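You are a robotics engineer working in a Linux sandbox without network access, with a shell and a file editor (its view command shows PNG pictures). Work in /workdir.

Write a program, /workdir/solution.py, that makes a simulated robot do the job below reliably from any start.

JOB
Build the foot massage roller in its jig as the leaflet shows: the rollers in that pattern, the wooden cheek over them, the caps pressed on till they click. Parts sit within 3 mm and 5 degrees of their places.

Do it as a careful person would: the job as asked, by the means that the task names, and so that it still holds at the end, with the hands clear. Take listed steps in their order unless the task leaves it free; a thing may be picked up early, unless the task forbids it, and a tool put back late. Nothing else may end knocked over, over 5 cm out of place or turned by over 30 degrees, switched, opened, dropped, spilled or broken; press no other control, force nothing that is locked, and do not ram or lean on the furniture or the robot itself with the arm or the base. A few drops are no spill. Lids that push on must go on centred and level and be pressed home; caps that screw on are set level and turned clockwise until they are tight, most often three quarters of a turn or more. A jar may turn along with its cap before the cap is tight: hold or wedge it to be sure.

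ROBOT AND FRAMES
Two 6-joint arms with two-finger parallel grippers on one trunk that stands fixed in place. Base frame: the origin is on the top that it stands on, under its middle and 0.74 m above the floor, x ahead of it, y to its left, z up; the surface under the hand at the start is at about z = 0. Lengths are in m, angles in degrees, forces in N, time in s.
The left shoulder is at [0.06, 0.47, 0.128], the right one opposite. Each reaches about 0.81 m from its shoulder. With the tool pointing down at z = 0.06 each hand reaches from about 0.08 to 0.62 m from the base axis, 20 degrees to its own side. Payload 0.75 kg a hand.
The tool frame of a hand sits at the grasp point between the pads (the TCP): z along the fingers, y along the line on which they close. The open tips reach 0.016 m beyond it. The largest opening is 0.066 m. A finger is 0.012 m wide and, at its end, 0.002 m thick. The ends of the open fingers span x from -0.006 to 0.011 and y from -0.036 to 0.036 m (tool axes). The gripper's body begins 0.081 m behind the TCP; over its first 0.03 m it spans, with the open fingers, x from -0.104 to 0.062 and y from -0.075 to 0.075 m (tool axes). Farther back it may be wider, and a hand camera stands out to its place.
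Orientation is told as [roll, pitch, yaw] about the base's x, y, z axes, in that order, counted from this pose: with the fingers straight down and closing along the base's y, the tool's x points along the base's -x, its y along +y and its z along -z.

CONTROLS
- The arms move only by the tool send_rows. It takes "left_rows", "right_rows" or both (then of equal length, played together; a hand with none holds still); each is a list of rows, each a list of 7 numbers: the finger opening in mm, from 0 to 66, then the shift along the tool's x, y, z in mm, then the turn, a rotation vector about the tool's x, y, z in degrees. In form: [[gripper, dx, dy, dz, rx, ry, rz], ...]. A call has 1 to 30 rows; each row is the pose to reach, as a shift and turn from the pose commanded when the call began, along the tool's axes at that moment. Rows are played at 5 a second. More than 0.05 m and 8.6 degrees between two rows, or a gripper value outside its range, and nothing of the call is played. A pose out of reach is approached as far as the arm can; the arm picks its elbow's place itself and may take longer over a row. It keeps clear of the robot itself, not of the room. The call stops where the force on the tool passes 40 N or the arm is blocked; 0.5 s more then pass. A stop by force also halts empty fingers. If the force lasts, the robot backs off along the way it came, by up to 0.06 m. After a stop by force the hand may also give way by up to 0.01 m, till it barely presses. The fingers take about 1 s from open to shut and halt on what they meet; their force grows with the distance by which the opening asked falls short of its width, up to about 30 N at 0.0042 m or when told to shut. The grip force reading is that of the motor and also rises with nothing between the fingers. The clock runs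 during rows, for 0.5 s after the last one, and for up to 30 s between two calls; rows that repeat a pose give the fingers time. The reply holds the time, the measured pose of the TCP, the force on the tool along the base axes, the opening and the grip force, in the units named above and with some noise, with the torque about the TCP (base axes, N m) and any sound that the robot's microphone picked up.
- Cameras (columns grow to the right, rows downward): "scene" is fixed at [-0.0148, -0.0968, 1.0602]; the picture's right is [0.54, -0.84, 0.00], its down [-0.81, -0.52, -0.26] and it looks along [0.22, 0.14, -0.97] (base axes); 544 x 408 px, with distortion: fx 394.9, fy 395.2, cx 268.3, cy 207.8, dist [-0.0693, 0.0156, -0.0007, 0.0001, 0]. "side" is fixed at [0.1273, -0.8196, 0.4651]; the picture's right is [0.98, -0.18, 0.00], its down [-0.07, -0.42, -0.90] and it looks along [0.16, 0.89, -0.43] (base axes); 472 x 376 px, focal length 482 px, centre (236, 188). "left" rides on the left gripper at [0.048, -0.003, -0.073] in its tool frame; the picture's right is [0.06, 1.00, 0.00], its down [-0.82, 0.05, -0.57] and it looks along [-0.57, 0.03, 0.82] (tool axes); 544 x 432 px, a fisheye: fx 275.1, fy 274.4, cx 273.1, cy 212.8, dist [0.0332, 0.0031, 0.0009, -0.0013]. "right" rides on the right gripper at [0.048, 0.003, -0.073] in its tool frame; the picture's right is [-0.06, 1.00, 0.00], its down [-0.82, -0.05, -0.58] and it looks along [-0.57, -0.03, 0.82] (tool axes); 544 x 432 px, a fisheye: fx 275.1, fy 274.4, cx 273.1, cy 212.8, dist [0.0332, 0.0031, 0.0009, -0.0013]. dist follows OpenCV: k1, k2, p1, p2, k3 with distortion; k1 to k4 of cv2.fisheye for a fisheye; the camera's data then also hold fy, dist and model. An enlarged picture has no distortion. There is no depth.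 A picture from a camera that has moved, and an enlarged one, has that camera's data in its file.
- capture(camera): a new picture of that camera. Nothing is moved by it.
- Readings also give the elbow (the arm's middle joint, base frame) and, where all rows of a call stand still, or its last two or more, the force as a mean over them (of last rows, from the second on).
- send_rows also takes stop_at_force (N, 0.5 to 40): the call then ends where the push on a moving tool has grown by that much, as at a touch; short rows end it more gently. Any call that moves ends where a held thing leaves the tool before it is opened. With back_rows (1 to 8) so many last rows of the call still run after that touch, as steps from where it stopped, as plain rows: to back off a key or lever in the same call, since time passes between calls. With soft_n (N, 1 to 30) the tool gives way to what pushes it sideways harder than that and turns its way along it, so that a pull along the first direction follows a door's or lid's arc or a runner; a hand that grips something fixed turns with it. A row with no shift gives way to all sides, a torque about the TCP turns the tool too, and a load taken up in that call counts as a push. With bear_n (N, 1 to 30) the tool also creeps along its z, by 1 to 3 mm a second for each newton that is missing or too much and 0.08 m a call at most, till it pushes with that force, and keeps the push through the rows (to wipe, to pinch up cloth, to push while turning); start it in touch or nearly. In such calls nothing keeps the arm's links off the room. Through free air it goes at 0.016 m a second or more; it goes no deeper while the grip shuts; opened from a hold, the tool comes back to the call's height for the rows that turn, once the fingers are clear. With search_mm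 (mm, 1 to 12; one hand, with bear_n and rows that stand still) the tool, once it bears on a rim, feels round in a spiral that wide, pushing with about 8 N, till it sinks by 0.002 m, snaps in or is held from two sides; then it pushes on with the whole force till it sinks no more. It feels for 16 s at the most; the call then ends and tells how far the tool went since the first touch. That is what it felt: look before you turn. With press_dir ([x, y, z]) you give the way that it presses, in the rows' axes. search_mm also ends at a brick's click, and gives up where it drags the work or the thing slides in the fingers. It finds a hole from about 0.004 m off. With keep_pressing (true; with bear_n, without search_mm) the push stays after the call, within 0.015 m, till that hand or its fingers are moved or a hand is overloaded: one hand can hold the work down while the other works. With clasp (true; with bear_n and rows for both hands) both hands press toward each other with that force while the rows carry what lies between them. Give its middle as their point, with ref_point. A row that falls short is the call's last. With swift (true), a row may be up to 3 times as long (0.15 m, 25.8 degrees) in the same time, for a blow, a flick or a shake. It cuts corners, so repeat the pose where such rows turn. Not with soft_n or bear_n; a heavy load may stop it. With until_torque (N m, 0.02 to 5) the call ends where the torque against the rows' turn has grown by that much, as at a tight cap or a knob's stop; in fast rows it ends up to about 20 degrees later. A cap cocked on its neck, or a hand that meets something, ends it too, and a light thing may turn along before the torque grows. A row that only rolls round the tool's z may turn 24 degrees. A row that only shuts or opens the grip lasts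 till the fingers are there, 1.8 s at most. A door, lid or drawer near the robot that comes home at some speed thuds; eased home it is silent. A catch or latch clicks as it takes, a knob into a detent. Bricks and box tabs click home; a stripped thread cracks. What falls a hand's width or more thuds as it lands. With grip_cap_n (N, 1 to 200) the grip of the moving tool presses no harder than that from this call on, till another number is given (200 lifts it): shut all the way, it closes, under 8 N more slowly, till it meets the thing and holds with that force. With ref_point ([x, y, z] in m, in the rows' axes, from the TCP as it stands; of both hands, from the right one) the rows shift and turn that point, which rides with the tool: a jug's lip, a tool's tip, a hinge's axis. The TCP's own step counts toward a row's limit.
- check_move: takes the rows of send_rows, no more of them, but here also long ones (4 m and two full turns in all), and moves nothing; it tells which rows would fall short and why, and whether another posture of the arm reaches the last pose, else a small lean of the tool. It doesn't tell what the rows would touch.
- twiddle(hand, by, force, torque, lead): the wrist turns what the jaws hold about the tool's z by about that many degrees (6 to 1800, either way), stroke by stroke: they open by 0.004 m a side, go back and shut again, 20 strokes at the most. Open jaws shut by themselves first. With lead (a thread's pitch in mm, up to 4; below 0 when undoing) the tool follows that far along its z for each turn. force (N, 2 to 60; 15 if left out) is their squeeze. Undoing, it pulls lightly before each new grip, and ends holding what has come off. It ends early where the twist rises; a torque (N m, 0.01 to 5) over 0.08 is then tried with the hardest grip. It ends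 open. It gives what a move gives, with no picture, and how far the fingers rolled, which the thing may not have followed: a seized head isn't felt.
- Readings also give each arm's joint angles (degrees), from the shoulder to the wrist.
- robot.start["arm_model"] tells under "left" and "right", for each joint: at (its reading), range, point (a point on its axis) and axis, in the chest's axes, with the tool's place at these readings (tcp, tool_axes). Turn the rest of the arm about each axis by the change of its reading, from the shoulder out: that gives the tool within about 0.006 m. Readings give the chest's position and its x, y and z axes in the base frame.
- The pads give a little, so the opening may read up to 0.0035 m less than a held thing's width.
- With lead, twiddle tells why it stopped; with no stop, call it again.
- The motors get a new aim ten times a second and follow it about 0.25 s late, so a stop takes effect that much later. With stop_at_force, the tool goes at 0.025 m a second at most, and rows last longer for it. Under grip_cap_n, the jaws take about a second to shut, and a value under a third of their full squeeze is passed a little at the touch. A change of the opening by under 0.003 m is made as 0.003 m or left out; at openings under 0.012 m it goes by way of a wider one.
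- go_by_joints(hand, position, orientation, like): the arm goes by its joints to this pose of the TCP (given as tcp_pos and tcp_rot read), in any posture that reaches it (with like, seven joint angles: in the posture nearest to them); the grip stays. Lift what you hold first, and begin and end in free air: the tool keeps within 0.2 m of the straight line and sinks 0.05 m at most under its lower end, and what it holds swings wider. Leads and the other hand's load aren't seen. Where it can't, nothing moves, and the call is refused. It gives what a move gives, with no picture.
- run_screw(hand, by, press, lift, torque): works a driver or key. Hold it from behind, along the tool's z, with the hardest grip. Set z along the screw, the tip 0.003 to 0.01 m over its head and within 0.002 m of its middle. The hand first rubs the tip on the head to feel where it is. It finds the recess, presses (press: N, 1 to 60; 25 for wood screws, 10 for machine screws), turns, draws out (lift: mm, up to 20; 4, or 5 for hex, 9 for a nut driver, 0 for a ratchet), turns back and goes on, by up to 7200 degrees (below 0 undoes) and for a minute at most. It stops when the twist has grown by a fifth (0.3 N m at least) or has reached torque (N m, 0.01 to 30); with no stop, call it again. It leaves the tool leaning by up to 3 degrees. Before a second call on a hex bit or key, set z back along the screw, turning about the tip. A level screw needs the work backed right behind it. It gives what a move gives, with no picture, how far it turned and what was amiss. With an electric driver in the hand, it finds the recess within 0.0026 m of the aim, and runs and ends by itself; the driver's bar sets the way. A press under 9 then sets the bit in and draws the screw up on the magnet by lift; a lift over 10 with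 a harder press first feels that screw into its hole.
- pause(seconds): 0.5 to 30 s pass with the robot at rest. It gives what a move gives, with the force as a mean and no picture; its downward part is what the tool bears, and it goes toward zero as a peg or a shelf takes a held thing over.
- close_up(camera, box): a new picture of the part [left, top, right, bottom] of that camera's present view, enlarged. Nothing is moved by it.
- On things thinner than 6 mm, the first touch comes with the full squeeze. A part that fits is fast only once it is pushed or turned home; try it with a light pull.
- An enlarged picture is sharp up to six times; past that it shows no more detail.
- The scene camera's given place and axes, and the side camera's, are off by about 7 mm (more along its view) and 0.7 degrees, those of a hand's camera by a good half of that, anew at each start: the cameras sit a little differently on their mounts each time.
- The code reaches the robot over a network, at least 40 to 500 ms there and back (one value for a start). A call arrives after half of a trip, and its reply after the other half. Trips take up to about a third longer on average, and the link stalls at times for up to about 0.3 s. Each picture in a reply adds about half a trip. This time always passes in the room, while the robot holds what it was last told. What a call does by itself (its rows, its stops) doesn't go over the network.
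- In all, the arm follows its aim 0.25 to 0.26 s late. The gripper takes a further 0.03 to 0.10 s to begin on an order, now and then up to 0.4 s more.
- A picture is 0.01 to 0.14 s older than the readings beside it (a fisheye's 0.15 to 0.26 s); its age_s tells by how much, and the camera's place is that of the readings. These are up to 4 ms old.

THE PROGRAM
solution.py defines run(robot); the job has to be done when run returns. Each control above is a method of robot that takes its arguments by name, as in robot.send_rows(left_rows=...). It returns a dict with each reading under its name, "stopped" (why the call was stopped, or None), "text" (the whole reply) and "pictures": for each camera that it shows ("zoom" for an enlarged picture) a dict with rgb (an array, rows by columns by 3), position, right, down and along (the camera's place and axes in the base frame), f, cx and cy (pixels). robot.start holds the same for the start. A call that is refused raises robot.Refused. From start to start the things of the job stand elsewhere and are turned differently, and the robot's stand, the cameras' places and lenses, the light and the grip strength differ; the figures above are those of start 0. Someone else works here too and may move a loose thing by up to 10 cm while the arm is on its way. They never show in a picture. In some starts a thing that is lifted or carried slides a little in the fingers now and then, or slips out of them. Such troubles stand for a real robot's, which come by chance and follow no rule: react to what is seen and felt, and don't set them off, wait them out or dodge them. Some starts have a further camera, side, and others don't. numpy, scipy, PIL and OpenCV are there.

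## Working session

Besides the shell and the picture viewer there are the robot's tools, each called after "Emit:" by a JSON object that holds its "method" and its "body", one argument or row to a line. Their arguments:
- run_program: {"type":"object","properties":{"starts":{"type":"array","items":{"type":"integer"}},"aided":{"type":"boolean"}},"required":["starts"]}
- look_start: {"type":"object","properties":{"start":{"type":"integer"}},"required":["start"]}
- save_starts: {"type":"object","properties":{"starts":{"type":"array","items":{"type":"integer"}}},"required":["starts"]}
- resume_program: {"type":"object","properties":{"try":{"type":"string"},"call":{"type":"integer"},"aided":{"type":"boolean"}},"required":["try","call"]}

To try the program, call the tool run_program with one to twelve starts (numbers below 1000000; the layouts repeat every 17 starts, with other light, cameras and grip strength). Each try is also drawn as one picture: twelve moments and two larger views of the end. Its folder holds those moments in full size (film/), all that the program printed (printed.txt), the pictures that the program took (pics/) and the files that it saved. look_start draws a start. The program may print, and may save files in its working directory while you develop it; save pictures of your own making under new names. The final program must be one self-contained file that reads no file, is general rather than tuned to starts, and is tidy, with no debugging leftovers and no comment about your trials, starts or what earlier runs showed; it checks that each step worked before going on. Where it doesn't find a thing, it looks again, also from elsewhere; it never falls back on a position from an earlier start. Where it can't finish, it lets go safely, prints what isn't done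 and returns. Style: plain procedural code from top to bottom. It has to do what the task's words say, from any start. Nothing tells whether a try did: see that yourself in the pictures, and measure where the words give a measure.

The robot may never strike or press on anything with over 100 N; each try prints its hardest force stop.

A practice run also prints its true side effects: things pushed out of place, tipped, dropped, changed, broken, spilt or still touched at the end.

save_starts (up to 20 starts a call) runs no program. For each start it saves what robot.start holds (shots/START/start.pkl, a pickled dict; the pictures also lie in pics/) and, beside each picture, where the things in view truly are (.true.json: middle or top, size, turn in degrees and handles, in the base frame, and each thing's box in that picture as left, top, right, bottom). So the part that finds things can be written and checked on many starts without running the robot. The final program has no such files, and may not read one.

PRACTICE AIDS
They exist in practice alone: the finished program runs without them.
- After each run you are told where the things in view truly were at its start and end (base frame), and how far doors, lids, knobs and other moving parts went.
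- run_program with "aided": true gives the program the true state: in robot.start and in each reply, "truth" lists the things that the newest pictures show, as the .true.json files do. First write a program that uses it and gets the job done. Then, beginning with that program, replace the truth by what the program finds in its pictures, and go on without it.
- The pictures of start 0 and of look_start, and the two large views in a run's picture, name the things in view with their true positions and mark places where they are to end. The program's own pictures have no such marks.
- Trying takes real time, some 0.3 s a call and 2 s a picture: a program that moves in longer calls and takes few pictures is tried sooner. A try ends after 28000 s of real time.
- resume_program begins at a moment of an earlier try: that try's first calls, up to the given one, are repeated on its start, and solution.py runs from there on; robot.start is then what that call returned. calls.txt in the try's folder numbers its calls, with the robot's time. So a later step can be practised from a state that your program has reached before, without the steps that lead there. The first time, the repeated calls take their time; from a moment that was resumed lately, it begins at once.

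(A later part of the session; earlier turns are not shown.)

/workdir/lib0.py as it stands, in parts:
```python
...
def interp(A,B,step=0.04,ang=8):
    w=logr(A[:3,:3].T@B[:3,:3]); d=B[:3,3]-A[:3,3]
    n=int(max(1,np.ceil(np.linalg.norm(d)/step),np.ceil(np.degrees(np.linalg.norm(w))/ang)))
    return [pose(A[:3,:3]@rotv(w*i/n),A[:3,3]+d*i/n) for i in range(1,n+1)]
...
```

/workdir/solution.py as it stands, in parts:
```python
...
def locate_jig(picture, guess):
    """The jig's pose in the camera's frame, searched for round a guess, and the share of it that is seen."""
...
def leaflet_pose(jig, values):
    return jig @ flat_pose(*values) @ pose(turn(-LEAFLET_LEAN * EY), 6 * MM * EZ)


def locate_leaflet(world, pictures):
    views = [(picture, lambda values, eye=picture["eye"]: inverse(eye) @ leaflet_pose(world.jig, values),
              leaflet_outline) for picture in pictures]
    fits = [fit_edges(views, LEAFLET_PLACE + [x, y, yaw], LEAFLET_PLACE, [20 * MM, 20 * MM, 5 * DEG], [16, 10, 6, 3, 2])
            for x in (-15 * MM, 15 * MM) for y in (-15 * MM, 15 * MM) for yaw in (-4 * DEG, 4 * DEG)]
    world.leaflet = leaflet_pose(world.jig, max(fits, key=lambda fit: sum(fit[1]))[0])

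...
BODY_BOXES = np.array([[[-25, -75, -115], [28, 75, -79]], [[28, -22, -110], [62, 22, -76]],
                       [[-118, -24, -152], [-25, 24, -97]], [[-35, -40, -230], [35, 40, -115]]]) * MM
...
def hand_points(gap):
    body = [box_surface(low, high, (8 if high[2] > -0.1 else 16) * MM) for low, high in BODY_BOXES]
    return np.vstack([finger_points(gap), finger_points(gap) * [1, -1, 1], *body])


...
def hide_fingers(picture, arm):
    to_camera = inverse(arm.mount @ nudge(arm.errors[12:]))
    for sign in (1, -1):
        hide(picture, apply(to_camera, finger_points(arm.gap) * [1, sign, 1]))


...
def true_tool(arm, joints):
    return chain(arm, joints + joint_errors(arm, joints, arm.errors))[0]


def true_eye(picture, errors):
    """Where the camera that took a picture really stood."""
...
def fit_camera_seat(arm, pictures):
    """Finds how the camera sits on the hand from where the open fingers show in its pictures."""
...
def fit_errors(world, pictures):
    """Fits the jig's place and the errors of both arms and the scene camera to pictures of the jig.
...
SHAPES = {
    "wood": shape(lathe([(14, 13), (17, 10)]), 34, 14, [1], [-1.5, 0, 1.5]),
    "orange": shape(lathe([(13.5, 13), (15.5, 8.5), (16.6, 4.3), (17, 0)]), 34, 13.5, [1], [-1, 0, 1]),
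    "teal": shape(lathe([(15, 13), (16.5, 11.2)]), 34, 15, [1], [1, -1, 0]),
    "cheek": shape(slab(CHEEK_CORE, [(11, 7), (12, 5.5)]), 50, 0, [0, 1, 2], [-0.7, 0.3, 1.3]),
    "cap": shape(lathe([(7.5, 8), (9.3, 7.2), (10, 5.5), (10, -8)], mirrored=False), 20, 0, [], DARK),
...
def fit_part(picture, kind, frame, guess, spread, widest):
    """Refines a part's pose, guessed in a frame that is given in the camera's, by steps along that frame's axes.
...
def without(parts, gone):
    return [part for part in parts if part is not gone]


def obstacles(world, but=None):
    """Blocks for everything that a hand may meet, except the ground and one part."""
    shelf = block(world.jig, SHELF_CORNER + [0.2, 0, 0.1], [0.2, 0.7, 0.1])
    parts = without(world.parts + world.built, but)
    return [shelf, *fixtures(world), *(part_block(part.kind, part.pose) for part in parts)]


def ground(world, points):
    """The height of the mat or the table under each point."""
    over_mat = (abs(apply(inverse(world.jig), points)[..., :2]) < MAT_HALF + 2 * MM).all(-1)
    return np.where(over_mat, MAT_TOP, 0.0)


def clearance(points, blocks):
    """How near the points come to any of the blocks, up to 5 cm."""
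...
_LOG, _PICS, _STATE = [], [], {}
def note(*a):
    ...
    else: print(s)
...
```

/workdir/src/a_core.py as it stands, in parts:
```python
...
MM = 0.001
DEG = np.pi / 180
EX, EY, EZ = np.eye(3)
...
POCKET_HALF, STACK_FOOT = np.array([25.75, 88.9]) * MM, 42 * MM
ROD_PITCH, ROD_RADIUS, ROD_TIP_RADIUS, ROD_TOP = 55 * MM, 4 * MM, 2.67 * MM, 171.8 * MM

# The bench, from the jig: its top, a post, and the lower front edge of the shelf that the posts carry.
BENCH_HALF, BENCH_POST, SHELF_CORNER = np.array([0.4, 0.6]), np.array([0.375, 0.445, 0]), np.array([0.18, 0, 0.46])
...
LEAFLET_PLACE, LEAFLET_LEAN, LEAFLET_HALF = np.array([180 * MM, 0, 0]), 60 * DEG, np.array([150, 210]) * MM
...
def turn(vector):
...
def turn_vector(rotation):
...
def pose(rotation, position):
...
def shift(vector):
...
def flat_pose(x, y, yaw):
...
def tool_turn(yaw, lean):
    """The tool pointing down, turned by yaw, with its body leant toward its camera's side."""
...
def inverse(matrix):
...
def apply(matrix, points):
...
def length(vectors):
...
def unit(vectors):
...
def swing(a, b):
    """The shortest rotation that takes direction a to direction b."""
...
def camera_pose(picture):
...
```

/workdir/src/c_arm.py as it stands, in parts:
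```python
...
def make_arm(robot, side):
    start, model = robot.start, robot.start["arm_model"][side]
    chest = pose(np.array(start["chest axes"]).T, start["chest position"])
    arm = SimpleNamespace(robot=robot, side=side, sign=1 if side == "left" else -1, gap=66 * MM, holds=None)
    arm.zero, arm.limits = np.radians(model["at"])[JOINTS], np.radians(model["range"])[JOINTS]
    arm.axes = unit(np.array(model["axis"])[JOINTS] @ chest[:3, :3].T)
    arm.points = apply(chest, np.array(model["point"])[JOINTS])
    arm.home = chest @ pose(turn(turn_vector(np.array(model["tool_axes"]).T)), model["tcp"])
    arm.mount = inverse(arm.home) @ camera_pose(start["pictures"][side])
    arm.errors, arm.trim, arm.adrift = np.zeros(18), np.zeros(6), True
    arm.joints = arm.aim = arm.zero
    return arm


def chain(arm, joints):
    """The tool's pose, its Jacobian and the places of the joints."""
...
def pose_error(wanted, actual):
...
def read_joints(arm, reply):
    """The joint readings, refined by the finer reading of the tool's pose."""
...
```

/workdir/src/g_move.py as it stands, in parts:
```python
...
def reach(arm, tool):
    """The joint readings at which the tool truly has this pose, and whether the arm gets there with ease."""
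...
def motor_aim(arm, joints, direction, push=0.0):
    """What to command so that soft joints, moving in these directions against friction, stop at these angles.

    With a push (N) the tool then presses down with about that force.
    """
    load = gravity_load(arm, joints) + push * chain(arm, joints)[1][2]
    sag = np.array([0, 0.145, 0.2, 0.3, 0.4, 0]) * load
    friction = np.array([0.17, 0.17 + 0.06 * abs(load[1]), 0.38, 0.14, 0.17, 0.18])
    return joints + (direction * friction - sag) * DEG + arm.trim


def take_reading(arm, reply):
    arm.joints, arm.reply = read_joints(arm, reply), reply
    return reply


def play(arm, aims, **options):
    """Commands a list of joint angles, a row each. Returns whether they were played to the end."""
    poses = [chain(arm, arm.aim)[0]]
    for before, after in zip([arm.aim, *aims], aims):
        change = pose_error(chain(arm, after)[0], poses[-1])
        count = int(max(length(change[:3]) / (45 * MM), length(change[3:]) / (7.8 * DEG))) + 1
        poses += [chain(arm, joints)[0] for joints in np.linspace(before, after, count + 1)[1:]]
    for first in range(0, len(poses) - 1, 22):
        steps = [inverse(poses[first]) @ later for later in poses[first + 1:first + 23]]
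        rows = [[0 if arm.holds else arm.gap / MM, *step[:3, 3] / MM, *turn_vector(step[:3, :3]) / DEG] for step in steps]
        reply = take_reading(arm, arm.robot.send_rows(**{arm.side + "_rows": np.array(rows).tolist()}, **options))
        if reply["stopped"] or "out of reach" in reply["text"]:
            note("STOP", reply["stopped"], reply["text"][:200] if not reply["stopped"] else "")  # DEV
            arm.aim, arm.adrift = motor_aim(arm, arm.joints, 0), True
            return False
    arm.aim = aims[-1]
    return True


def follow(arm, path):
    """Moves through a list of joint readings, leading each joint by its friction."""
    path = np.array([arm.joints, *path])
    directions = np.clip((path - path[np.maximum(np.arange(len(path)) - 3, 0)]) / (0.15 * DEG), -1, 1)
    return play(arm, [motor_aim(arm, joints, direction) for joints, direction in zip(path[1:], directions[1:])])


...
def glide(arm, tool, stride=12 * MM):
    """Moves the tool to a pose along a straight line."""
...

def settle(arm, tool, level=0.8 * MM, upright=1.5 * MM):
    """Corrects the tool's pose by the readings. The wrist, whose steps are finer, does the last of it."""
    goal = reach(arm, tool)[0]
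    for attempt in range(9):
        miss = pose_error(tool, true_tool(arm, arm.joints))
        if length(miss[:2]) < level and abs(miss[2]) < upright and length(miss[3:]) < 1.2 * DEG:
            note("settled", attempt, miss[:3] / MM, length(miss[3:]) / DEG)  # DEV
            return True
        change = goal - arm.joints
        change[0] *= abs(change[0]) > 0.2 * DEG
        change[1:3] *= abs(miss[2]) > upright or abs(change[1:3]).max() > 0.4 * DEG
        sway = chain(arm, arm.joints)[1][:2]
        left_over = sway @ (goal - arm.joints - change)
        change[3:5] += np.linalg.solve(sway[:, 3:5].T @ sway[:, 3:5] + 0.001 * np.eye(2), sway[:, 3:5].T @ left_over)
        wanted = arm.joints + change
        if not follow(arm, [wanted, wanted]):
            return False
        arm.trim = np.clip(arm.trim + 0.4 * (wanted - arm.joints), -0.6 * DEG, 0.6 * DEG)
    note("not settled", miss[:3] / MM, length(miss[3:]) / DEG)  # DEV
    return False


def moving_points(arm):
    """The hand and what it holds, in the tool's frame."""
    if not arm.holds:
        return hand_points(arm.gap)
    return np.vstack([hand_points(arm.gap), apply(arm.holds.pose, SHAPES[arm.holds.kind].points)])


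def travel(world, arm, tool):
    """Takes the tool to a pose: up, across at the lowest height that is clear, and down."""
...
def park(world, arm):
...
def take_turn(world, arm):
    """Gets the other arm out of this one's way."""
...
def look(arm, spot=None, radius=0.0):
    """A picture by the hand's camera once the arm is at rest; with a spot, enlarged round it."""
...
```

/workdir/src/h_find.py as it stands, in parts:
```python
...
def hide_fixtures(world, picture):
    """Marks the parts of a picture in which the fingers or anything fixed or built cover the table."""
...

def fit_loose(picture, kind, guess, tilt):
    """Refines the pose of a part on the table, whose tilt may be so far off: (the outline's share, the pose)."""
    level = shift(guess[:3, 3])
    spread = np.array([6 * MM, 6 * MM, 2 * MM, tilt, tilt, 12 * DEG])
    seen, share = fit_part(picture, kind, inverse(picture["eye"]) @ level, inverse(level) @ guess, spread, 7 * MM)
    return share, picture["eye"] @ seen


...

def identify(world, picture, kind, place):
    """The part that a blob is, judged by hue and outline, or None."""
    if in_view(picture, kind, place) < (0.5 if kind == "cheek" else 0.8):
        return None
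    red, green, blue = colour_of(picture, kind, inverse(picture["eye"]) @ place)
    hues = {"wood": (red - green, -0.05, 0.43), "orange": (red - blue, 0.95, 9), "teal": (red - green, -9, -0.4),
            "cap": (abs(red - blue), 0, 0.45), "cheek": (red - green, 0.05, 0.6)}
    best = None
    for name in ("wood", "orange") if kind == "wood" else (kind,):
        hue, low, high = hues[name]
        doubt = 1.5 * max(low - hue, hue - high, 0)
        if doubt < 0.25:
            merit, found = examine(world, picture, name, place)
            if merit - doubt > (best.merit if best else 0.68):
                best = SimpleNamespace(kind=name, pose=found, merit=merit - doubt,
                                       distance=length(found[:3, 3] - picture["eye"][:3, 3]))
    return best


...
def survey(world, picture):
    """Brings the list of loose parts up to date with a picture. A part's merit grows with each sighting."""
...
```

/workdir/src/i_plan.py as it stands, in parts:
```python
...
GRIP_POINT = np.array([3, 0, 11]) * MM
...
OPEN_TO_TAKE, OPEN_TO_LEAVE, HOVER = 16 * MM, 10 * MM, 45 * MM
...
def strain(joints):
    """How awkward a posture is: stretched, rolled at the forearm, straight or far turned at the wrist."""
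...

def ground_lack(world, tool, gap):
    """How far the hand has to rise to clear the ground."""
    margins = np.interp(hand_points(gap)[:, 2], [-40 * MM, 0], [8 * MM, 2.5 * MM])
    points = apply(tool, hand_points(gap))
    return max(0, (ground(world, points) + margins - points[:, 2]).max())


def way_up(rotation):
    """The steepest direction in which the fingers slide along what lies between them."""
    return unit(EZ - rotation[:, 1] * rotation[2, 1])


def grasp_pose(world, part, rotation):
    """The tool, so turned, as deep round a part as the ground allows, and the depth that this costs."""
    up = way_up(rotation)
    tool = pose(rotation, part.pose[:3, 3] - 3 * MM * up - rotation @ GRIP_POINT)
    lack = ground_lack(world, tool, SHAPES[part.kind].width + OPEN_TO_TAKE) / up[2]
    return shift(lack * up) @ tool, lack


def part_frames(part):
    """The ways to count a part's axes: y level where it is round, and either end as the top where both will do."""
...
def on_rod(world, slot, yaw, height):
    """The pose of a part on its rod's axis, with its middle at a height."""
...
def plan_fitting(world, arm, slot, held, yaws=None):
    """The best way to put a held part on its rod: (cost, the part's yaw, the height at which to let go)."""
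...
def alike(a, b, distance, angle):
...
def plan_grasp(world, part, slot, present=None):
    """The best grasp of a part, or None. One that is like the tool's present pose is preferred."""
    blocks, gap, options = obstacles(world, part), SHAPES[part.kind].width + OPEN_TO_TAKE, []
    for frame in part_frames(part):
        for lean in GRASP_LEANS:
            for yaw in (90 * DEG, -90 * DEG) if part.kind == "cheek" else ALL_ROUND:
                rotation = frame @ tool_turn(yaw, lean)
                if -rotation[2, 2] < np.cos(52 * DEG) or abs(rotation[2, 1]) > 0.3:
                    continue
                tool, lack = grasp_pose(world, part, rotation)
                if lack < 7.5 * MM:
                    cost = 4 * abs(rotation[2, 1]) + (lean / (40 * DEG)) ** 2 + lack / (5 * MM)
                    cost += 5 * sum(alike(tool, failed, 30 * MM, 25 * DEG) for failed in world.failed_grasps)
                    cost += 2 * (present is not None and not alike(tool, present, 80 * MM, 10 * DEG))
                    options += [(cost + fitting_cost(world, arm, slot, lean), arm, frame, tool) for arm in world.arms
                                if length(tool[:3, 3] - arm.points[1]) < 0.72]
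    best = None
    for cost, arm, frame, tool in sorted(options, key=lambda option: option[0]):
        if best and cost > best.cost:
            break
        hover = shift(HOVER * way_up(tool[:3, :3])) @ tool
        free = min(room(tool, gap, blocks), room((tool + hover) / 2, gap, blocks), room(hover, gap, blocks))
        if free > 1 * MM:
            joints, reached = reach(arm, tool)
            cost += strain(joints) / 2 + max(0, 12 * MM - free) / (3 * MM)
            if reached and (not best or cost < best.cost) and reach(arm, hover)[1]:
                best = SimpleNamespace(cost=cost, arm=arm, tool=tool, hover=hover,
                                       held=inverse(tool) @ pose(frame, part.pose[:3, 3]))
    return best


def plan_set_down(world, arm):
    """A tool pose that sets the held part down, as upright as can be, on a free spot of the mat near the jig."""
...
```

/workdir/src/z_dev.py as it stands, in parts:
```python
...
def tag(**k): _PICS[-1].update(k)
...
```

View /workdir/v/a.png

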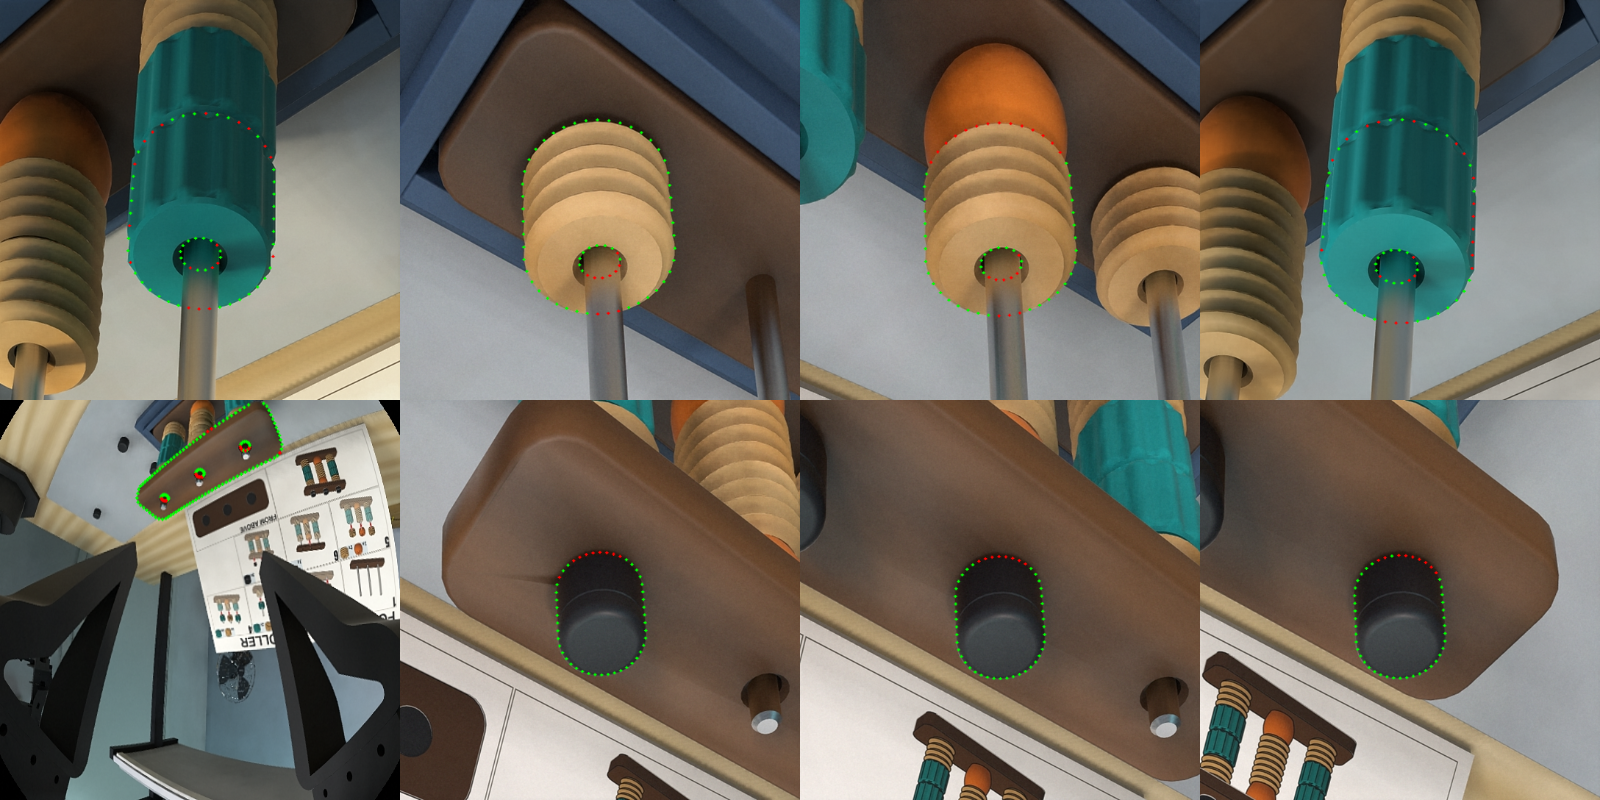

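```bash
cd /workdir
python3 - <<'E'
s=open('src/h_find.py').read()
old=s[s.index("def fit_loose("):s.index("def identify(")]
new='''def sunk(world, kind, place):
    """How far a pose puts the part's lowest point under the ground."""
    points = apply(place, SHAPES[kind].points)
    return (ground(world, points) - points[:, 2]).max()


def fit_loose(world, picture, kind, guess, tilt, widest):
    """Refines the pose of a part on the table, whose tilt may be so far off: (its merit, the pose)."""
    level = shift(guess[:3, 3])
    spread = np.array([6 * MM, 6 * MM, 2 * MM, tilt, tilt, 12 * DEG])
    seen, share = fit_part(picture, kind, inverse(picture["eye"]) @ level, inverse(level) @ guess, spread, widest)
    found = picture["eye"] @ seen
    depth, sight = sunk(world, kind, found), unit(picture["eye"][:3, 3] - found[:3, 3])
    found[:3, 3] += sight / sight[2] * np.clip(depth - np.clip(depth, -1.5 * MM, 1.5 * MM), -3 * MM, 6 * MM)
    return share - 0.08 * (found[2, 2] < 0.7), found


def examine(world, picture, kind, place, hopeless=0.0, enough=0.95):
    """The pose near a place, standing, leaning or lying, that explains the picture best: (its merit, the pose)."""
    form, floor = SHAPES[kind], ground(world, place[:3, 3])
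    upright = pose(swing(place[:3, 2], EZ) @ place[:3, :3], [*place[:2, 3], floor + form.half[2]])
    guesses = [(upright, 0.05 * DEG, 7 * MM), (upright, 0.05 * DEG, 3 * MM)]
    if np.ptp(ground(world, apply(upright, form.points * 1.15))) > 0:
        guesses += [(upright, (4 if kind == "cheek" else 14) * DEG, 7 * MM)]
    if place[2, 2] < np.cos(2 * DEG):
        guesses += [(place, 6 * DEG, 4 * MM)]
    if kind != "cheek":
        guesses += [(pose(turn(yaw * EZ) @ turn(85 * DEG * EX), [*place[:2, 3], floor + form.half[0]]), 12 * DEG, 7 * MM)
                    for yaw in np.arange(0, 360, 45) * DEG]
    best = (0.0, place)
    for guess in guesses:
        best = max(best, fit_loose(world, picture, kind, *guess), key=lambda fit: fit[0])
        if not hopeless < best[0] < enough:
            return best
    tilt = 0.05 * DEG if best[1][2, 2] > np.cos(1 * DEG) else 4 * DEG
    return max(best, fit_loose(world, picture, kind, best[1], tilt, 2.5 * MM), key=lambda fit: fit[0])


'''
s=s.replace(old,new)
s=s.replace("merit, found = examine(world, picture, name, place)","merit, found = examine(world, picture, name, place, 0.28, 0.9)")
open('src/h_find.py','w').write(s)

s=open('src/g_move.py').read()
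s=s.replace("sag = np.array([0, 0.145, 0.2, 0.3, 0.4, 0]) * load","sag = np.array([0, 0.125, 0.125, 0.4, 0.4, 0]) * load")
s=s.replace("return joints + (direction * friction - sag) * DEG + arm.trim","return joints + (direction * friction - sag) * DEG + arm.trim[0] + direction * arm.trim[1]")
s=s.replace('''    arm.joints, arm.reply = read_joints(arm, reply), reply
''','''    arm.joints, arm.reply = read_joints(arm, reply), reply
    arm.heard_click |= any(word in str(reply.get("heard")) for word in ("snap", "click"))
''')
s=s.replace("rows = [[0 if arm.holds else arm.gap / MM, *step[:3, 3] / MM, *turn_vector(step[:3, :3]) / DEG] for step in steps]",
"opening = 0 if arm.holds else min(arm.gap / MM, 66)\n        rows = [[opening, *step[:3, 3] / MM, *turn_vector(step[:3, :3]) / DEG] for step in steps]")
s=s.replace('''reply["text"][:200] if not reply["stopped"] else "")''','''reply["text"][reply["text"].find("out of reach"):][50:140] if not reply["stopped"] else "", arm.joints / DEG)''')
old=s[s.index("def settle("):s.index("def moving_points(")]
new='''def settle(arm, tool, level, upright, attempts=7):
    """Corrects the tool's pose by the readings. The wrist, whose steps are finer, does the last of it."""
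    goal = reach(arm, tool)[0]
    for attempt in range(attempts):
        miss = pose_error(tool, true_tool(arm, arm.joints))
        if length(miss[:2]) < level and abs(miss[2]) < upright and length(miss[3:]) < 1.5 * DEG:
            note("settled", attempt, miss[:3] / MM, length(miss[3:]) / DEG)  # DEV
            return
        change = goal - arm.joints
        change[0] *= abs(change[0]) > 0.2 * DEG
        change[1:3] *= abs(miss[2]) > upright or abs(change[1:3]).max() > 0.4 * DEG
        sway = chain(arm, arm.joints)[1][:2]
        left_over = sway @ (goal - arm.joints - change)
        change[3:5] += np.linalg.solve(sway[:, 3:5].T @ sway[:, 3:5] + 0.001 * np.eye(2), sway[:, 3:5].T @ left_over)
        wanted = arm.joints + change
        if not follow(arm, [wanted, wanted]):
            return
        short = np.clip(wanted - arm.joints, -0.5 * DEG, 0.5 * DEG)
        arm.trim = np.clip(arm.trim + 0.22 * np.array([short, short * heading(change)]), -0.4 * DEG, 0.4 * DEG)
    note("not settled", pose_error(tool, true_tool(arm, arm.joints))[:3] / MM, arm.trim.ravel() / DEG)  # DEV


'''
s=s.replace(old,new)
s=s.replace('''def follow(arm, path):''','''def heading(change):
    return np.clip(change / (0.15 * DEG), -1, 1)


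def follow(arm, path):''')
s=s.replace("directions = np.clip((path - path[np.maximum(np.arange(len(path)) - 3, 0)]) / (0.15 * DEG), -1, 1)","directions = heading(path - path[np.maximum(np.arange(len(path)) - 3, 0)])")
open('src/g_move.py','w').write(s)

s=open('src/c_arm.py').read()
s=s.replace("arm.errors, arm.trim, arm.adrift = np.zeros(18), np.zeros(6), True","arm.errors, arm.trim, arm.adrift, arm.heard_click = np.zeros(18), np.zeros((2, 6)), True, False")
open('src/c_arm.py','w').write(s)

s=open('src/i_plan.py').read()
old=s[s.index("def ground_lack("):s.index("def way_up(")]
s=s.replace(old,'''def ground_lack(world, tool, gap):
    """How far the hand has to rise to clear the ground."""
    margins = np.interp(hand_points(gap)[:, 2], [-40 * MM, 0], [8 * MM, 2.5 * MM])
    points = apply(tool, hand_points(gap))
    return (ground(world, points) + margins - points[:, 2]).max()


''')
s=s.replace('''def grasp_pose(world, part, rotation):
    """The tool, so turned, as deep round a part as the ground allows, and the depth that this costs."""
    up = way_up(rotation)
    tool = pose(rotation, part.pose[:3, 3] - 3 * MM * up - rotation @ GRIP_POINT)
    lack = ground_lack(world, tool, SHAPES[part.kind].width + OPEN_TO_TAKE) / up[2]
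''','''def grasp_pose(world, part, rotation, depth):
    """The tool, so turned, as low round a part as the ground allows, and how much higher than wished that is.

    The ground is taken to lie by depth under where it is thought to be.
    """
    up = way_up(rotation)
    tool = pose(rotation, part.pose[:3, 3] - 3 * MM * up - rotation @ GRIP_POINT)
    lack = max(0, ground_lack(world, tool, SHAPES[part.kind].width + OPEN_TO_TAKE) - depth) / up[2]
''')
s=s.replace("tool, lack = grasp_pose(world, part, rotation)","tool, lack = grasp_pose(world, part, rotation, depth)")
s=s.replace("    for frame in part_frames(part):\n","    depth = np.clip(sunk(world, part.kind, part.pose), -1.5 * MM, 1.5 * MM)\n    for frame in part_frames(part):\n")
s=s.replace('''            cost += strain(joints) / 2 + max(0, 12 * MM - free) / (3 * MM)
''','''            cost += strain(joints) / 2 + max(0, 12 * MM - free) / (3 * MM)
            cost += max(0, 0.16 - length(apply(tool, BODY_BOXES[2, 0] * [1, 0, 1]) - arm.points[1])) / (8 * MM)
''')
open('src/i_plan.py','w').write(s)
E
cat > src/h_survey.py <<'E'

# ---------------------------------------------------------------- getting to know the table

# Views of the jig for the right arm: the tool's x, y, z from the jig in mm, its yaw and lean in degrees.
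JIG_VIEWS = [(-25, -300, 200, 90, 0), (-20, -110, 215, 130, 0), (-15, -100, 210, 90, 0), (-15, -75, 215, 70, 22),
             (-25, -105, 215, 0, 0), (-110, -160, 215, 55, -14), (-135, -150, 160, 40, 0)]
# Spots on the left half of the table, each with the tool's yaw in degrees: the usual sweep, and a wider one.
SWEEP = [(0.1, 0.08, -60), (0.04, 0.25, 0), (0.18, 0.33, 0), (0.33, 0.33, 0), (0.48, 0.33, 0), (0.38, 0.1, -30)]
WIDE_SWEEP = [(0.3, 0.02, -90), (0.36, 0.2, 40), (0.58, 0.25, -40), (0.55, 0.5, 0), (0.3, 0.52, 40), (0.2, 0.2, -90),
              (-0.02, 0.15, -130)]


def view_pose(world, arm, spot, distance, yaw, slant=0.0):
    """A clear pose in reach from which the camera sees a spot beyond the fingers, or None."""
    blocks = obstacles(world)
    for lean in sorted(np.arange(-24, 49, 12) * DEG, key=lambda lean: abs(lean - slant - DEG)):
        for turned in np.array([0, 30, -30]) * DEG:
            rotation = tool_turn(yaw + turned, lean)
            tool = pose(rotation, spot - rotation @ (arm.mount[:3, 3] + distance * turn(-7 * DEG * EY) @ EZ))
            if tool[2, 3] > 80 * MM and reach(arm, tool)[1] and clearance(apply(tool, moving_points(arm)), blocks) > 25 * MM:
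                return tool
    return None


def go_to_view(world, arm, spot, distance, yaw, slant=0.0):
    tool = view_pose(world, arm, np.array(spot), distance, yaw, slant)
    if tool is not None:
        take_turn(world, arm)
        travel(world, arm, tool)
    return tool is not None


def scene_picture(world):
    picture = dict(world.robot.capture(camera="scene")["pictures"]["scene"])
    picture.update(camera="scene", arm=None, told=camera_pose(picture), eye=camera_pose(picture))
    return picture


def glimpse_jig(world, picture):
    """Takes the jig's rough place from one picture. Returns whether it shows there."""
    seen, share = locate_jig(picture, inverse(picture["eye"]) @ world.jig)
    note("glimpse", share)  # DEV
    if share > 0.45:
        found = picture["eye"] @ seen
        world.jig = flat_pose(*found[:2, 3], turn_vector(found[:3, :3])[2])
        world.leaflet = leaflet_pose(world.jig, LEAFLET_PLACE)
    return share > 0.45


def calibrate(world):
    """Finds the jig, the leaflet, the arms' errors and the parts near the jig. Returns whether that worked."""
    for arm in world.arms:
        park(world, arm)
    scene, pictures = scene_picture(world), []
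    if not glimpse_jig(world, scene) and not any(
            go_to_view(world, arm, world.jig[:3, 3], 0.4, -arm.sign * 60 * DEG, 24 * DEG) and glimpse_jig(world, look(arm))
            for arm in world.arms):
        return False
    for arm in world.arms:
        take_turn(world, arm)
        own = []
        for x, y, z, yaw, lean in JIG_VIEWS:
            view = pose(tool_turn(-arm.sign * yaw * DEG, lean * DEG), np.array([x, -arm.sign * y, z]) * MM)
            travel(world, arm, world.jig @ view)
            own.append(look(arm))
        fit_camera_seat(arm, own)
        pictures += own
    shares = fit_errors(world, [scene, *pictures])
    note("jig", world.jig[:2, 3] / MM, turn_vector(world.jig[:3, :3])[2] / DEG, np.array(shares))  # DEV
    if np.median(np.reshape(shares[1:], (2, -1)), 1).min() < 0.5:
        return False
    scene["eye"] = true_eye(scene, world.scene_errors)
    for picture in pictures:
        picture["eye"] = true_eye(picture, picture["arm"].errors)
    locate_leaflet(world, [scene, *pictures])
    for picture in pictures:
        survey(world, picture)
    return True


def look_over(world, arm, spot, distance, yaw):
    if go_to_view(world, arm, [*spot[:2], 20 * MM], distance, yaw):
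        survey(world, look(arm))


def knows_of(world, kinds):
    return all(sum(part.kind == kind for part in world.parts) >= kinds.count(kind) for kind in kinds)


def sweep(world, spots, kinds):
    """Looks over the table with one hand after the other till loose parts of all these kinds are known."""
    for arm in world.arms[::-1]:
        for x, y, yaw in spots:
            if not knows_of(world, kinds):
                look_over(world, arm, [x, arm.sign * y], 0.32, arm.sign * yaw * DEG)


def look_round(world, spot, kind):
    """Looks for a part that has strayed from a spot, from up to three sides."""
    arm = min(world.arms, key=lambda arm: length(arm.points[1] - spot))
    bearing = np.arctan2(*(spot - arm.points[1])[1::-1])
    known = [part.kind for part in world.parts if part.kind == kind]
    for turned in np.array([0, 70, -70]) * DEG:
        if not knows_of(world, known + [kind]):
            look_over(world, arm, spot, 0.29, bearing + turned)
E
cat > src/j_hand.py <<'E'

# ---------------------------------------------------------------- handling a part

def open_hand(arm, gap):
    arm.holds, arm.gap = None, gap
    play(arm, [arm.aim])


def still_holds(arm):
    return -5 * MM < arm.reply[arm.side + "_finger_gap"] - SHAPES[arm.holds.kind].width < 3 * MM


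def height_over(arm, tool):
    return true_tool(arm, arm.joints)[2, 3] - tool[2, 3]


def rise(arm, height):
    """Moves the tool up by so much, or as far as the arm reaches."""
    tool = true_tool(arm, arm.joints)
    for share in (1, 0.7, 0.4):
        goal = shift(share * height * way_up(tool[:3, :3])) @ tool
        if reach(arm, goal)[1]:
            break
    glide(arm, goal, 16 * MM)


def look_at(arm, kind, spot):
    return look(arm) if kind == "cheek" else look(arm, spot, SHAPES[kind].width / 2 + 18 * MM)


def approach(world, part, slot):
    """Brings an open hand over a part and measures the part from there. Returns the grasp, or None."""
    grasp, hover = plan_grasp(world, part, slot), part.pose
    for _ in range(4):
        if grasp is None:
            break
        arm, hover = grasp.arm, grasp.hover
        note("grasp", arm.side, part.pose[:3, 3] / MM, "axis", part.pose[:3, 2], "cost", grasp.cost, "held", grasp.held[:3, 2], reach(arm, grasp.tool)[0] / DEG)  # DEV
        take_turn(world, arm)
        arm.gap = SHAPES[part.kind].width + OPEN_TO_TAKE
        if not travel(world, arm, hover):
            break
        picture = look(arm)
        survey(world, picture)
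        if part.kind != "cheek":
            picture = look_at(arm, part.kind, part.pose[:3, 3])
            hide_fixtures(world, picture)
        tag(loose=(part.kind, part.pose))  # DEV
        merit, found = examine(world, picture, part.kind, part.pose)
        note("near", merit, found[:3, 3] / MM, found[:3, 2])  # DEV
        if merit < 0.62:
            break
        part.pose = found
        grasp = plan_grasp(world, part, slot, hover)
        if grasp and grasp.arm is arm and alike(grasp.hover, hover, 15 * MM, 10 * DEG):
            return grasp
    note("no grasp" if grasp is None else "gave up")  # DEV
    world.failed_grasps.append(pose(hover[:3, :3], part.pose[:3, 3]))
    return None


def pick_up(world, part, grasp):
    """Grips a part and lifts it. Returns whether it is in the hand."""
    arm, form = grasp.arm, SHAPES[part.kind]
    down = glide(arm, (grasp.tool + grasp.hover) / 2) and glide(arm, grasp.tool, 8 * MM)
    if down and height_over(arm, grasp.tool) < 10 * MM:
        settle(arm, grasp.tool, 1.5 * MM, 1.5 * MM, 5)
        held = inverse(true_tool(arm, arm.joints)) @ grasp.tool @ grasp.held
        held[:3, :3], held[1, 3] = swing(held[:3, 2], held[:3, 2] * [1, 0, 1]) @ held[:3, :3], 0
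        arm.holds, arm.gap = SimpleNamespace(kind=part.kind, pose=held), form.width
        play(arm, [arm.aim])
        note("gripped", arm.reply[arm.side + "_finger_gap"] / MM, arm.reply[arm.side + "_gripper_force"], held[:3, 3] / MM)  # DEV
        if not still_holds(arm):
            open_hand(arm, form.width + OPEN_TO_TAKE)
    rise(arm, HOVER)
    if arm.holds and still_holds(arm):
        return True
    note("pick failed")  # DEV
    world.failed_grasps.append(grasp.tool)
    open_hand(arm, form.width + OPEN_TO_TAKE)
    return False


def measure_held(arm):
    """The pose of the held part in the tool's frame as the camera sees it, or None where it doesn't."""
    held = arm.holds
    picture = look_at(arm, held.kind, apply(true_tool(arm, arm.joints), held.pose[:3, 3]))
    tag(held=(held.kind, held.pose))  # DEV
    if held.kind == "cap":
        hide_fingers(picture, arm)
    tool_seen, best = inverse(picture["eye"]) @ true_tool(arm, arm.joints), (0.55, None)
    spread = np.array([3 * MM, 2 * MM, 3 * MM, 1.5 * DEG, 5 * DEG, 0.5 * DEG])
    for slide, tilt in ((0, 0), (5, 0), (-5, 0), (0, 14), (0, -14), (10, 0), (6, 14), (6, -14), (0, 30), (0, -30)):
        frame = tool_seen @ shift(held.pose[:3, 3] - slide * MM * held.pose[:3, 2])
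        guess = pose(turn(tilt * DEG * EY) @ held.pose[:3, :3], np.zeros(3))
        seen, share = fit_part(picture, held.kind, frame, guess, spread, 4 * MM)
        best = max(best, (share - 0.05 * bool(slide or tilt), inverse(tool_seen) @ seen), key=lambda fit: fit[0])
        if best[0] > 0.8:
            break
    change = np.full(6, np.nan) if best[1] is None else pose_error(best[1], held.pose)  # DEV
    note("in hand", best[0], change[:3] / MM, change[3:] / DEG, arm.reply[arm.side + "_finger_gap"] / MM)  # DEV
    return best[1]


def thread(world, arm, slot):
    """Puts the held part on its rod: a cap pressed home, others as low as the hand may go. Returns whether it is."""
    held, touch = arm.holds, ROD_TOP + SHAPES[slot.kind].half[2]
    entry = (8 if slot.kind == "cap" else 14) * MM

    def tool_at(height):
        return on_rod(world, slot, yaw, height) @ inverse(held.pose)

    for _ in range(4):
        cost, yaw, lowest = plan_fitting(world, arm, slot, held.pose)
        if yaw is None or not still_holds(arm):
            return False
        note("fitting", cost, "drop", (lowest - slot.height) / MM, reach(arm, tool_at(touch))[0] / DEG)  # DEV
        if not travel(world, arm, tool_at(touch + 22 * MM)):
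            continue
        seen = measure_held(arm)
        held.pose = held.pose if seen is None else seen
        lowest = plan_fitting(world, arm, slot, held.pose, [yaw])[2]
        if lowest is None or not still_holds(arm):
            continue
        arm.heard_click = False
        glide(arm, tool_at(touch + 6 * MM), 8 * MM)
        settle(arm, tool_at(touch + 6 * MM), (0.7 if slot.kind == "cap" else 0.9) * MM, 3 * MM)
        if not still_holds(arm):
            return False
        glide(arm, tool_at(touch - entry), 4 * MM)
        if height_over(arm, tool_at(touch - entry)) > 0.3 * entry:
            settle(arm, tool_at(touch - entry), 4 * MM, 0.3 * entry, 1)
        seen = measure_held(arm)
        if not still_holds(arm):
            return False
        offset = (true_tool(arm, arm.joints) @ (held.pose if seen is None else seen) - on_rod(world, slot, 0, touch))[:3, 3]
        note("entered", offset / MM, np.array(arm.reply[arm.side + "_wrist_force"]))  # DEV
        if length(offset[:2]) < 3.5 * MM and offset[2] < -0.5 * entry:
            if slot.kind != "cap":
                glide(arm, tool_at(lowest + 2 * MM))
                return True
            if press_home(arm, tool_at(slot.height)):
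                return True
        rise(arm, entry + 22 * MM)
    return False


def press_home(arm, tool):
    """Presses down at a pose, ever harder, till the cap has clicked. Returns whether it has."""
    joints = reach(arm, tool)[0]
    downward = -np.tanh(chain(arm, joints)[1][2] / 0.05)
    for push in range(6, 50, 7):
        clicked_before = arm.heard_click
        played = play(arm, [motor_aim(arm, joints, downward, push)] * 3)
        note("press", push, arm.heard_click, pose_error(true_tool(arm, arm.joints), tool)[:3] / MM, np.array(arm.reply[arm.side + "_wrist_force"]))  # DEV
        if clicked_before or not played or length(arm.reply[arm.side + "_wrist_force"]) > 31:
            break
    play(arm, [motor_aim(arm, joints, 0)] * 2)
    return arm.heard_click


def press_with_fingertips(world, arm, slot):
    """Presses a cap that sits loose on its rod with the shut fingers. Returns whether it clicked."""
    for lean in np.array([0, 15, 30, 45]) * DEG:
        rotation = tool_turn(0, lean).T
        under_tips = pose(rotation, GRIP_POINT - rotation[:, 2] * (SHAPES["cap"].half[2] + 6 * MM))
        yaw = plan_fitting(world, arm, slot, under_tips)[1]
        if yaw is not None:
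            tool = on_rod(world, slot, yaw, slot.height) @ inverse(under_tips)
            take_turn(world, arm)
            arm.gap = 0
            travel(world, arm, shift(25 * MM * EZ) @ tool)
            settle(arm, shift(8 * MM * EZ) @ tool, 1.5 * MM, 3 * MM)
            clicked = press_home(arm, tool)
            rise(arm, 35 * MM)
            return clicked
    return False


def set_down(world, arm):
    """Puts the held part back on the mat. Returns where it should be now."""
    tool, held = plan_set_down(world, arm), arm.holds
    note("set down", tool[:3, 3] / MM if tool is not None else None)  # DEV
    if tool is not None and travel(world, arm, shift(HOVER * EZ) @ tool):
        glide(arm, tool, 8 * MM)
        settle(arm, tool, 5 * MM, 1.5 * MM, 3)
    spot = apply(true_tool(arm, arm.joints), held.pose[:3, 3])
    open_hand(arm, SHAPES[held.kind].width + OPEN_TO_TAKE)
    rise(arm, HOVER)
    return spot


def seen_in_place(world, arm, slot, yaws):
    """Whether a picture from the side, at any of these yaws, shows the part at its place on the rod."""
    place = on_rod(world, slot, 0, slot.height)
    spread = np.repeat([1.5 * MM, 0.3 * DEG], 3)
    for yaw in yaws:
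        if go_to_view(world, arm, place[:3, 3], 0.24, -arm.sign * yaw * DEG, 30 * DEG):
            picture = look_at(arm, slot.kind, place[:3, 3])
            tag(slot=(slot.kind, place))  # DEV
            seen, share = fit_part(picture, slot.kind, inverse(picture["eye"]) @ place, np.eye(4), spread, 3 * MM)
            note("in place", share, (picture["eye"] @ seen - place)[:3, 3] / MM)  # DEV
            if share > 0.45 and length((picture["eye"] @ seen - place)[:3, 3]) < 3.5 * MM:
                return True
    return False
E
cat > src/k_job.py <<'E'

# ---------------------------------------------------------------- the job

def list_slots():
    """Every part's kind, rod and height, in the order of the leaflet."""
    roller = 2 * SHAPES["wood"].half[2]
    slots = [(kind, rod, STACK_FOOT + (level + 0.5) * roller)
             for level, layer in enumerate(LAYERS) for rod, kind in enumerate(layer)]
    slots += [("cheek", 1, STACK_FOOT + len(LAYERS) * roller + SHAPES["cheek"].half[2])]
    slots += [("cap", rod, CAP_SEAT) for rod in range(3)]
    return [SimpleNamespace(kind=kind, rod=rod, height=height, costs={}) for kind, rod, height in slots]


def choose_part(world, slots):
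    """The loose part for the first of these slots: the parts of a kind share out the rods from right to left."""
    kind = slots[0].kind
    rods = sorted(slot.rod for slot in slots if slot.kind == kind)
    parts = sorted((part for part in world.parts if part.kind == kind), key=lambda part: -part.merit)[:len(rods)]
    parts.sort(key=lambda part: part.pose[1, 3])
    shares = np.linspace(0, len(parts) - 1, len(rods))
    wanted = np.mean([share for share, rod in zip(shares, rods) if rod == slots[0].rod])

    def trouble(index):
        failures = sum(length((failed - parts[index].pose)[:2, 3]) < 30 * MM for failed in world.failed_grasps)
        return abs(index - wanted) + 0.8 * failures

    return parts[min(range(len(parts)), key=trouble)] if parts else None


def deliver(world, arm, slot):
    """Takes the held part to its slot. Returns None once it is seen there, else the spot at which to look for it."""
    threaded = thread(world, arm, slot)
    if not threaded and still_holds(arm):
        return set_down(world, arm)
    spot = true_tool(arm, arm.joints)[:3, 3]
    note("let go" if threaded else "LOST", spot / MM)  # DEV
    open_hand(arm, SHAPES[slot.kind].width + OPEN_TO_LEAVE)
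    if length(spot[:2] - on_rod(world, slot, 0, 0)[:2, 3]) > 40 * MM:
        return spot
    rise(arm, max(ROD_TOP + 40 * MM - spot[2], 10 * MM))
    if not seen_in_place(world, arm, slot, (40, 10, 70) if threaded else (40,)):
        return spot
    if slot.kind == "cap" and not arm.heard_click and not press_with_fingertips(world, arm, slot):
        return spot
    return None


def fill_slot(world, slots):
    """Gets a part into the first of these slots. Returns whether it is there."""
    slot = slots[0]
    for _ in range(10):
        sweep(world, SWEEP, [slot.kind])
        sweep(world, WIDE_SWEEP, [slot.kind])
        part = choose_part(world, slots)
        if part is None:
            return False
        note("SLOT", slot.kind, slot.rod, slot.height / MM)  # DEV
        grasp = approach(world, part, slot)
        picked = grasp is not None and pick_up(world, part, grasp)
        world.parts = without(world.parts, part)
        spot = deliver(world, grasp.arm, slot) if picked else part.pose[:3, 3]
        if spot is None:
            world.built.append(SimpleNamespace(kind=slot.kind, pose=on_rod(world, slot, 0, slot.height)))
            return True
        look_round(world, spot, [later.kind for later in slots if later.kind == slot.kind])
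    return False


def run(robot):
    world = SimpleNamespace(robot=robot, arms=[make_arm(robot, side) for side in ("left", "right")],
                            jig=flat_pose(0.28, 0, 0), parts=[], built=[], failed_grasps=[])
    _STATE["world"] = world  # DEV
    world.leaflet = leaflet_pose(world.jig, LEAFLET_PLACE)
    slots = list_slots()
    if any(calibrate(world) for _ in range(3)):
        sweep(world, SWEEP, [slot.kind for slot in slots])
        while slots and fill_slot(world, slots):
            slots.pop(0)
    for arm in world.arms:
        park(world, arm)
    missing = ", ".join(f"{slot.kind} on the {('right', 'middle', 'left')[slot.rod]} rod" for slot in slots)
    print(f"Not done: {missing}." if slots else "The foot massage roller is built.")
E
python3 - <<'E'
s=open('/workdir/src/h_survey.py').read()
old=s[s.index("def look_round("):]
s=s.replace(old,'''def look_round(world, spot, kinds):
    """Looks round the spot from which a part has strayed, from more sides while any of these kinds is missing."""
    arm = min(world.arms, key=lambda arm: length(arm.points[1] - spot))
    bearing = np.arctan2(*(spot - arm.points[1])[1::-1])
    for turned in np.array([0, 70, -70]) * DEG:
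        look_over(world, arm, spot, 0.29, bearing + turned)
        if knows_of(world, kinds):
            break
''')
open('/workdir/src/h_survey.py','w').write(s)
s=open('/workdir/src/a_core.py').read()
s=s.replace("ROD_TOP = 55 * MM, 4 * MM, 2.67 * MM, 171.8 * MM\n","ROD_TOP = 55 * MM, 4 * MM, 2.67 * MM, 171.8 * MM\nCAP_SEAT = ROD_TOP - 3 * MM\n")
open('/workdir/src/a_core.py','w').write(s)
E
time python3 t23.py 008_start1 008_start13 008_start14 007_start2 007_start4 008_start12 2>/dev/null; python3 build.py dev; python3 -m pyflakes solution.py 2>&1 | head
```

```text
008_start1 12 missing [] []
008_start13 12 missing [] ['cap tilt 72/86 m2.50', 'cheek tilt nan/0 m0.78']
008_start14 13 missing [] ['cheek tilt 4/3 m1.28']
007_start2 14 missing [] ['FP cap [ 0.184 -0.183  0.016] m0.79']
007_start4 14 missing [] []
008_start12 9 missing [] []
1544 lines
python3.13: No module named pyflakes
real	1m16.528s
user	1m14.776s
sys	0m1.932s
```

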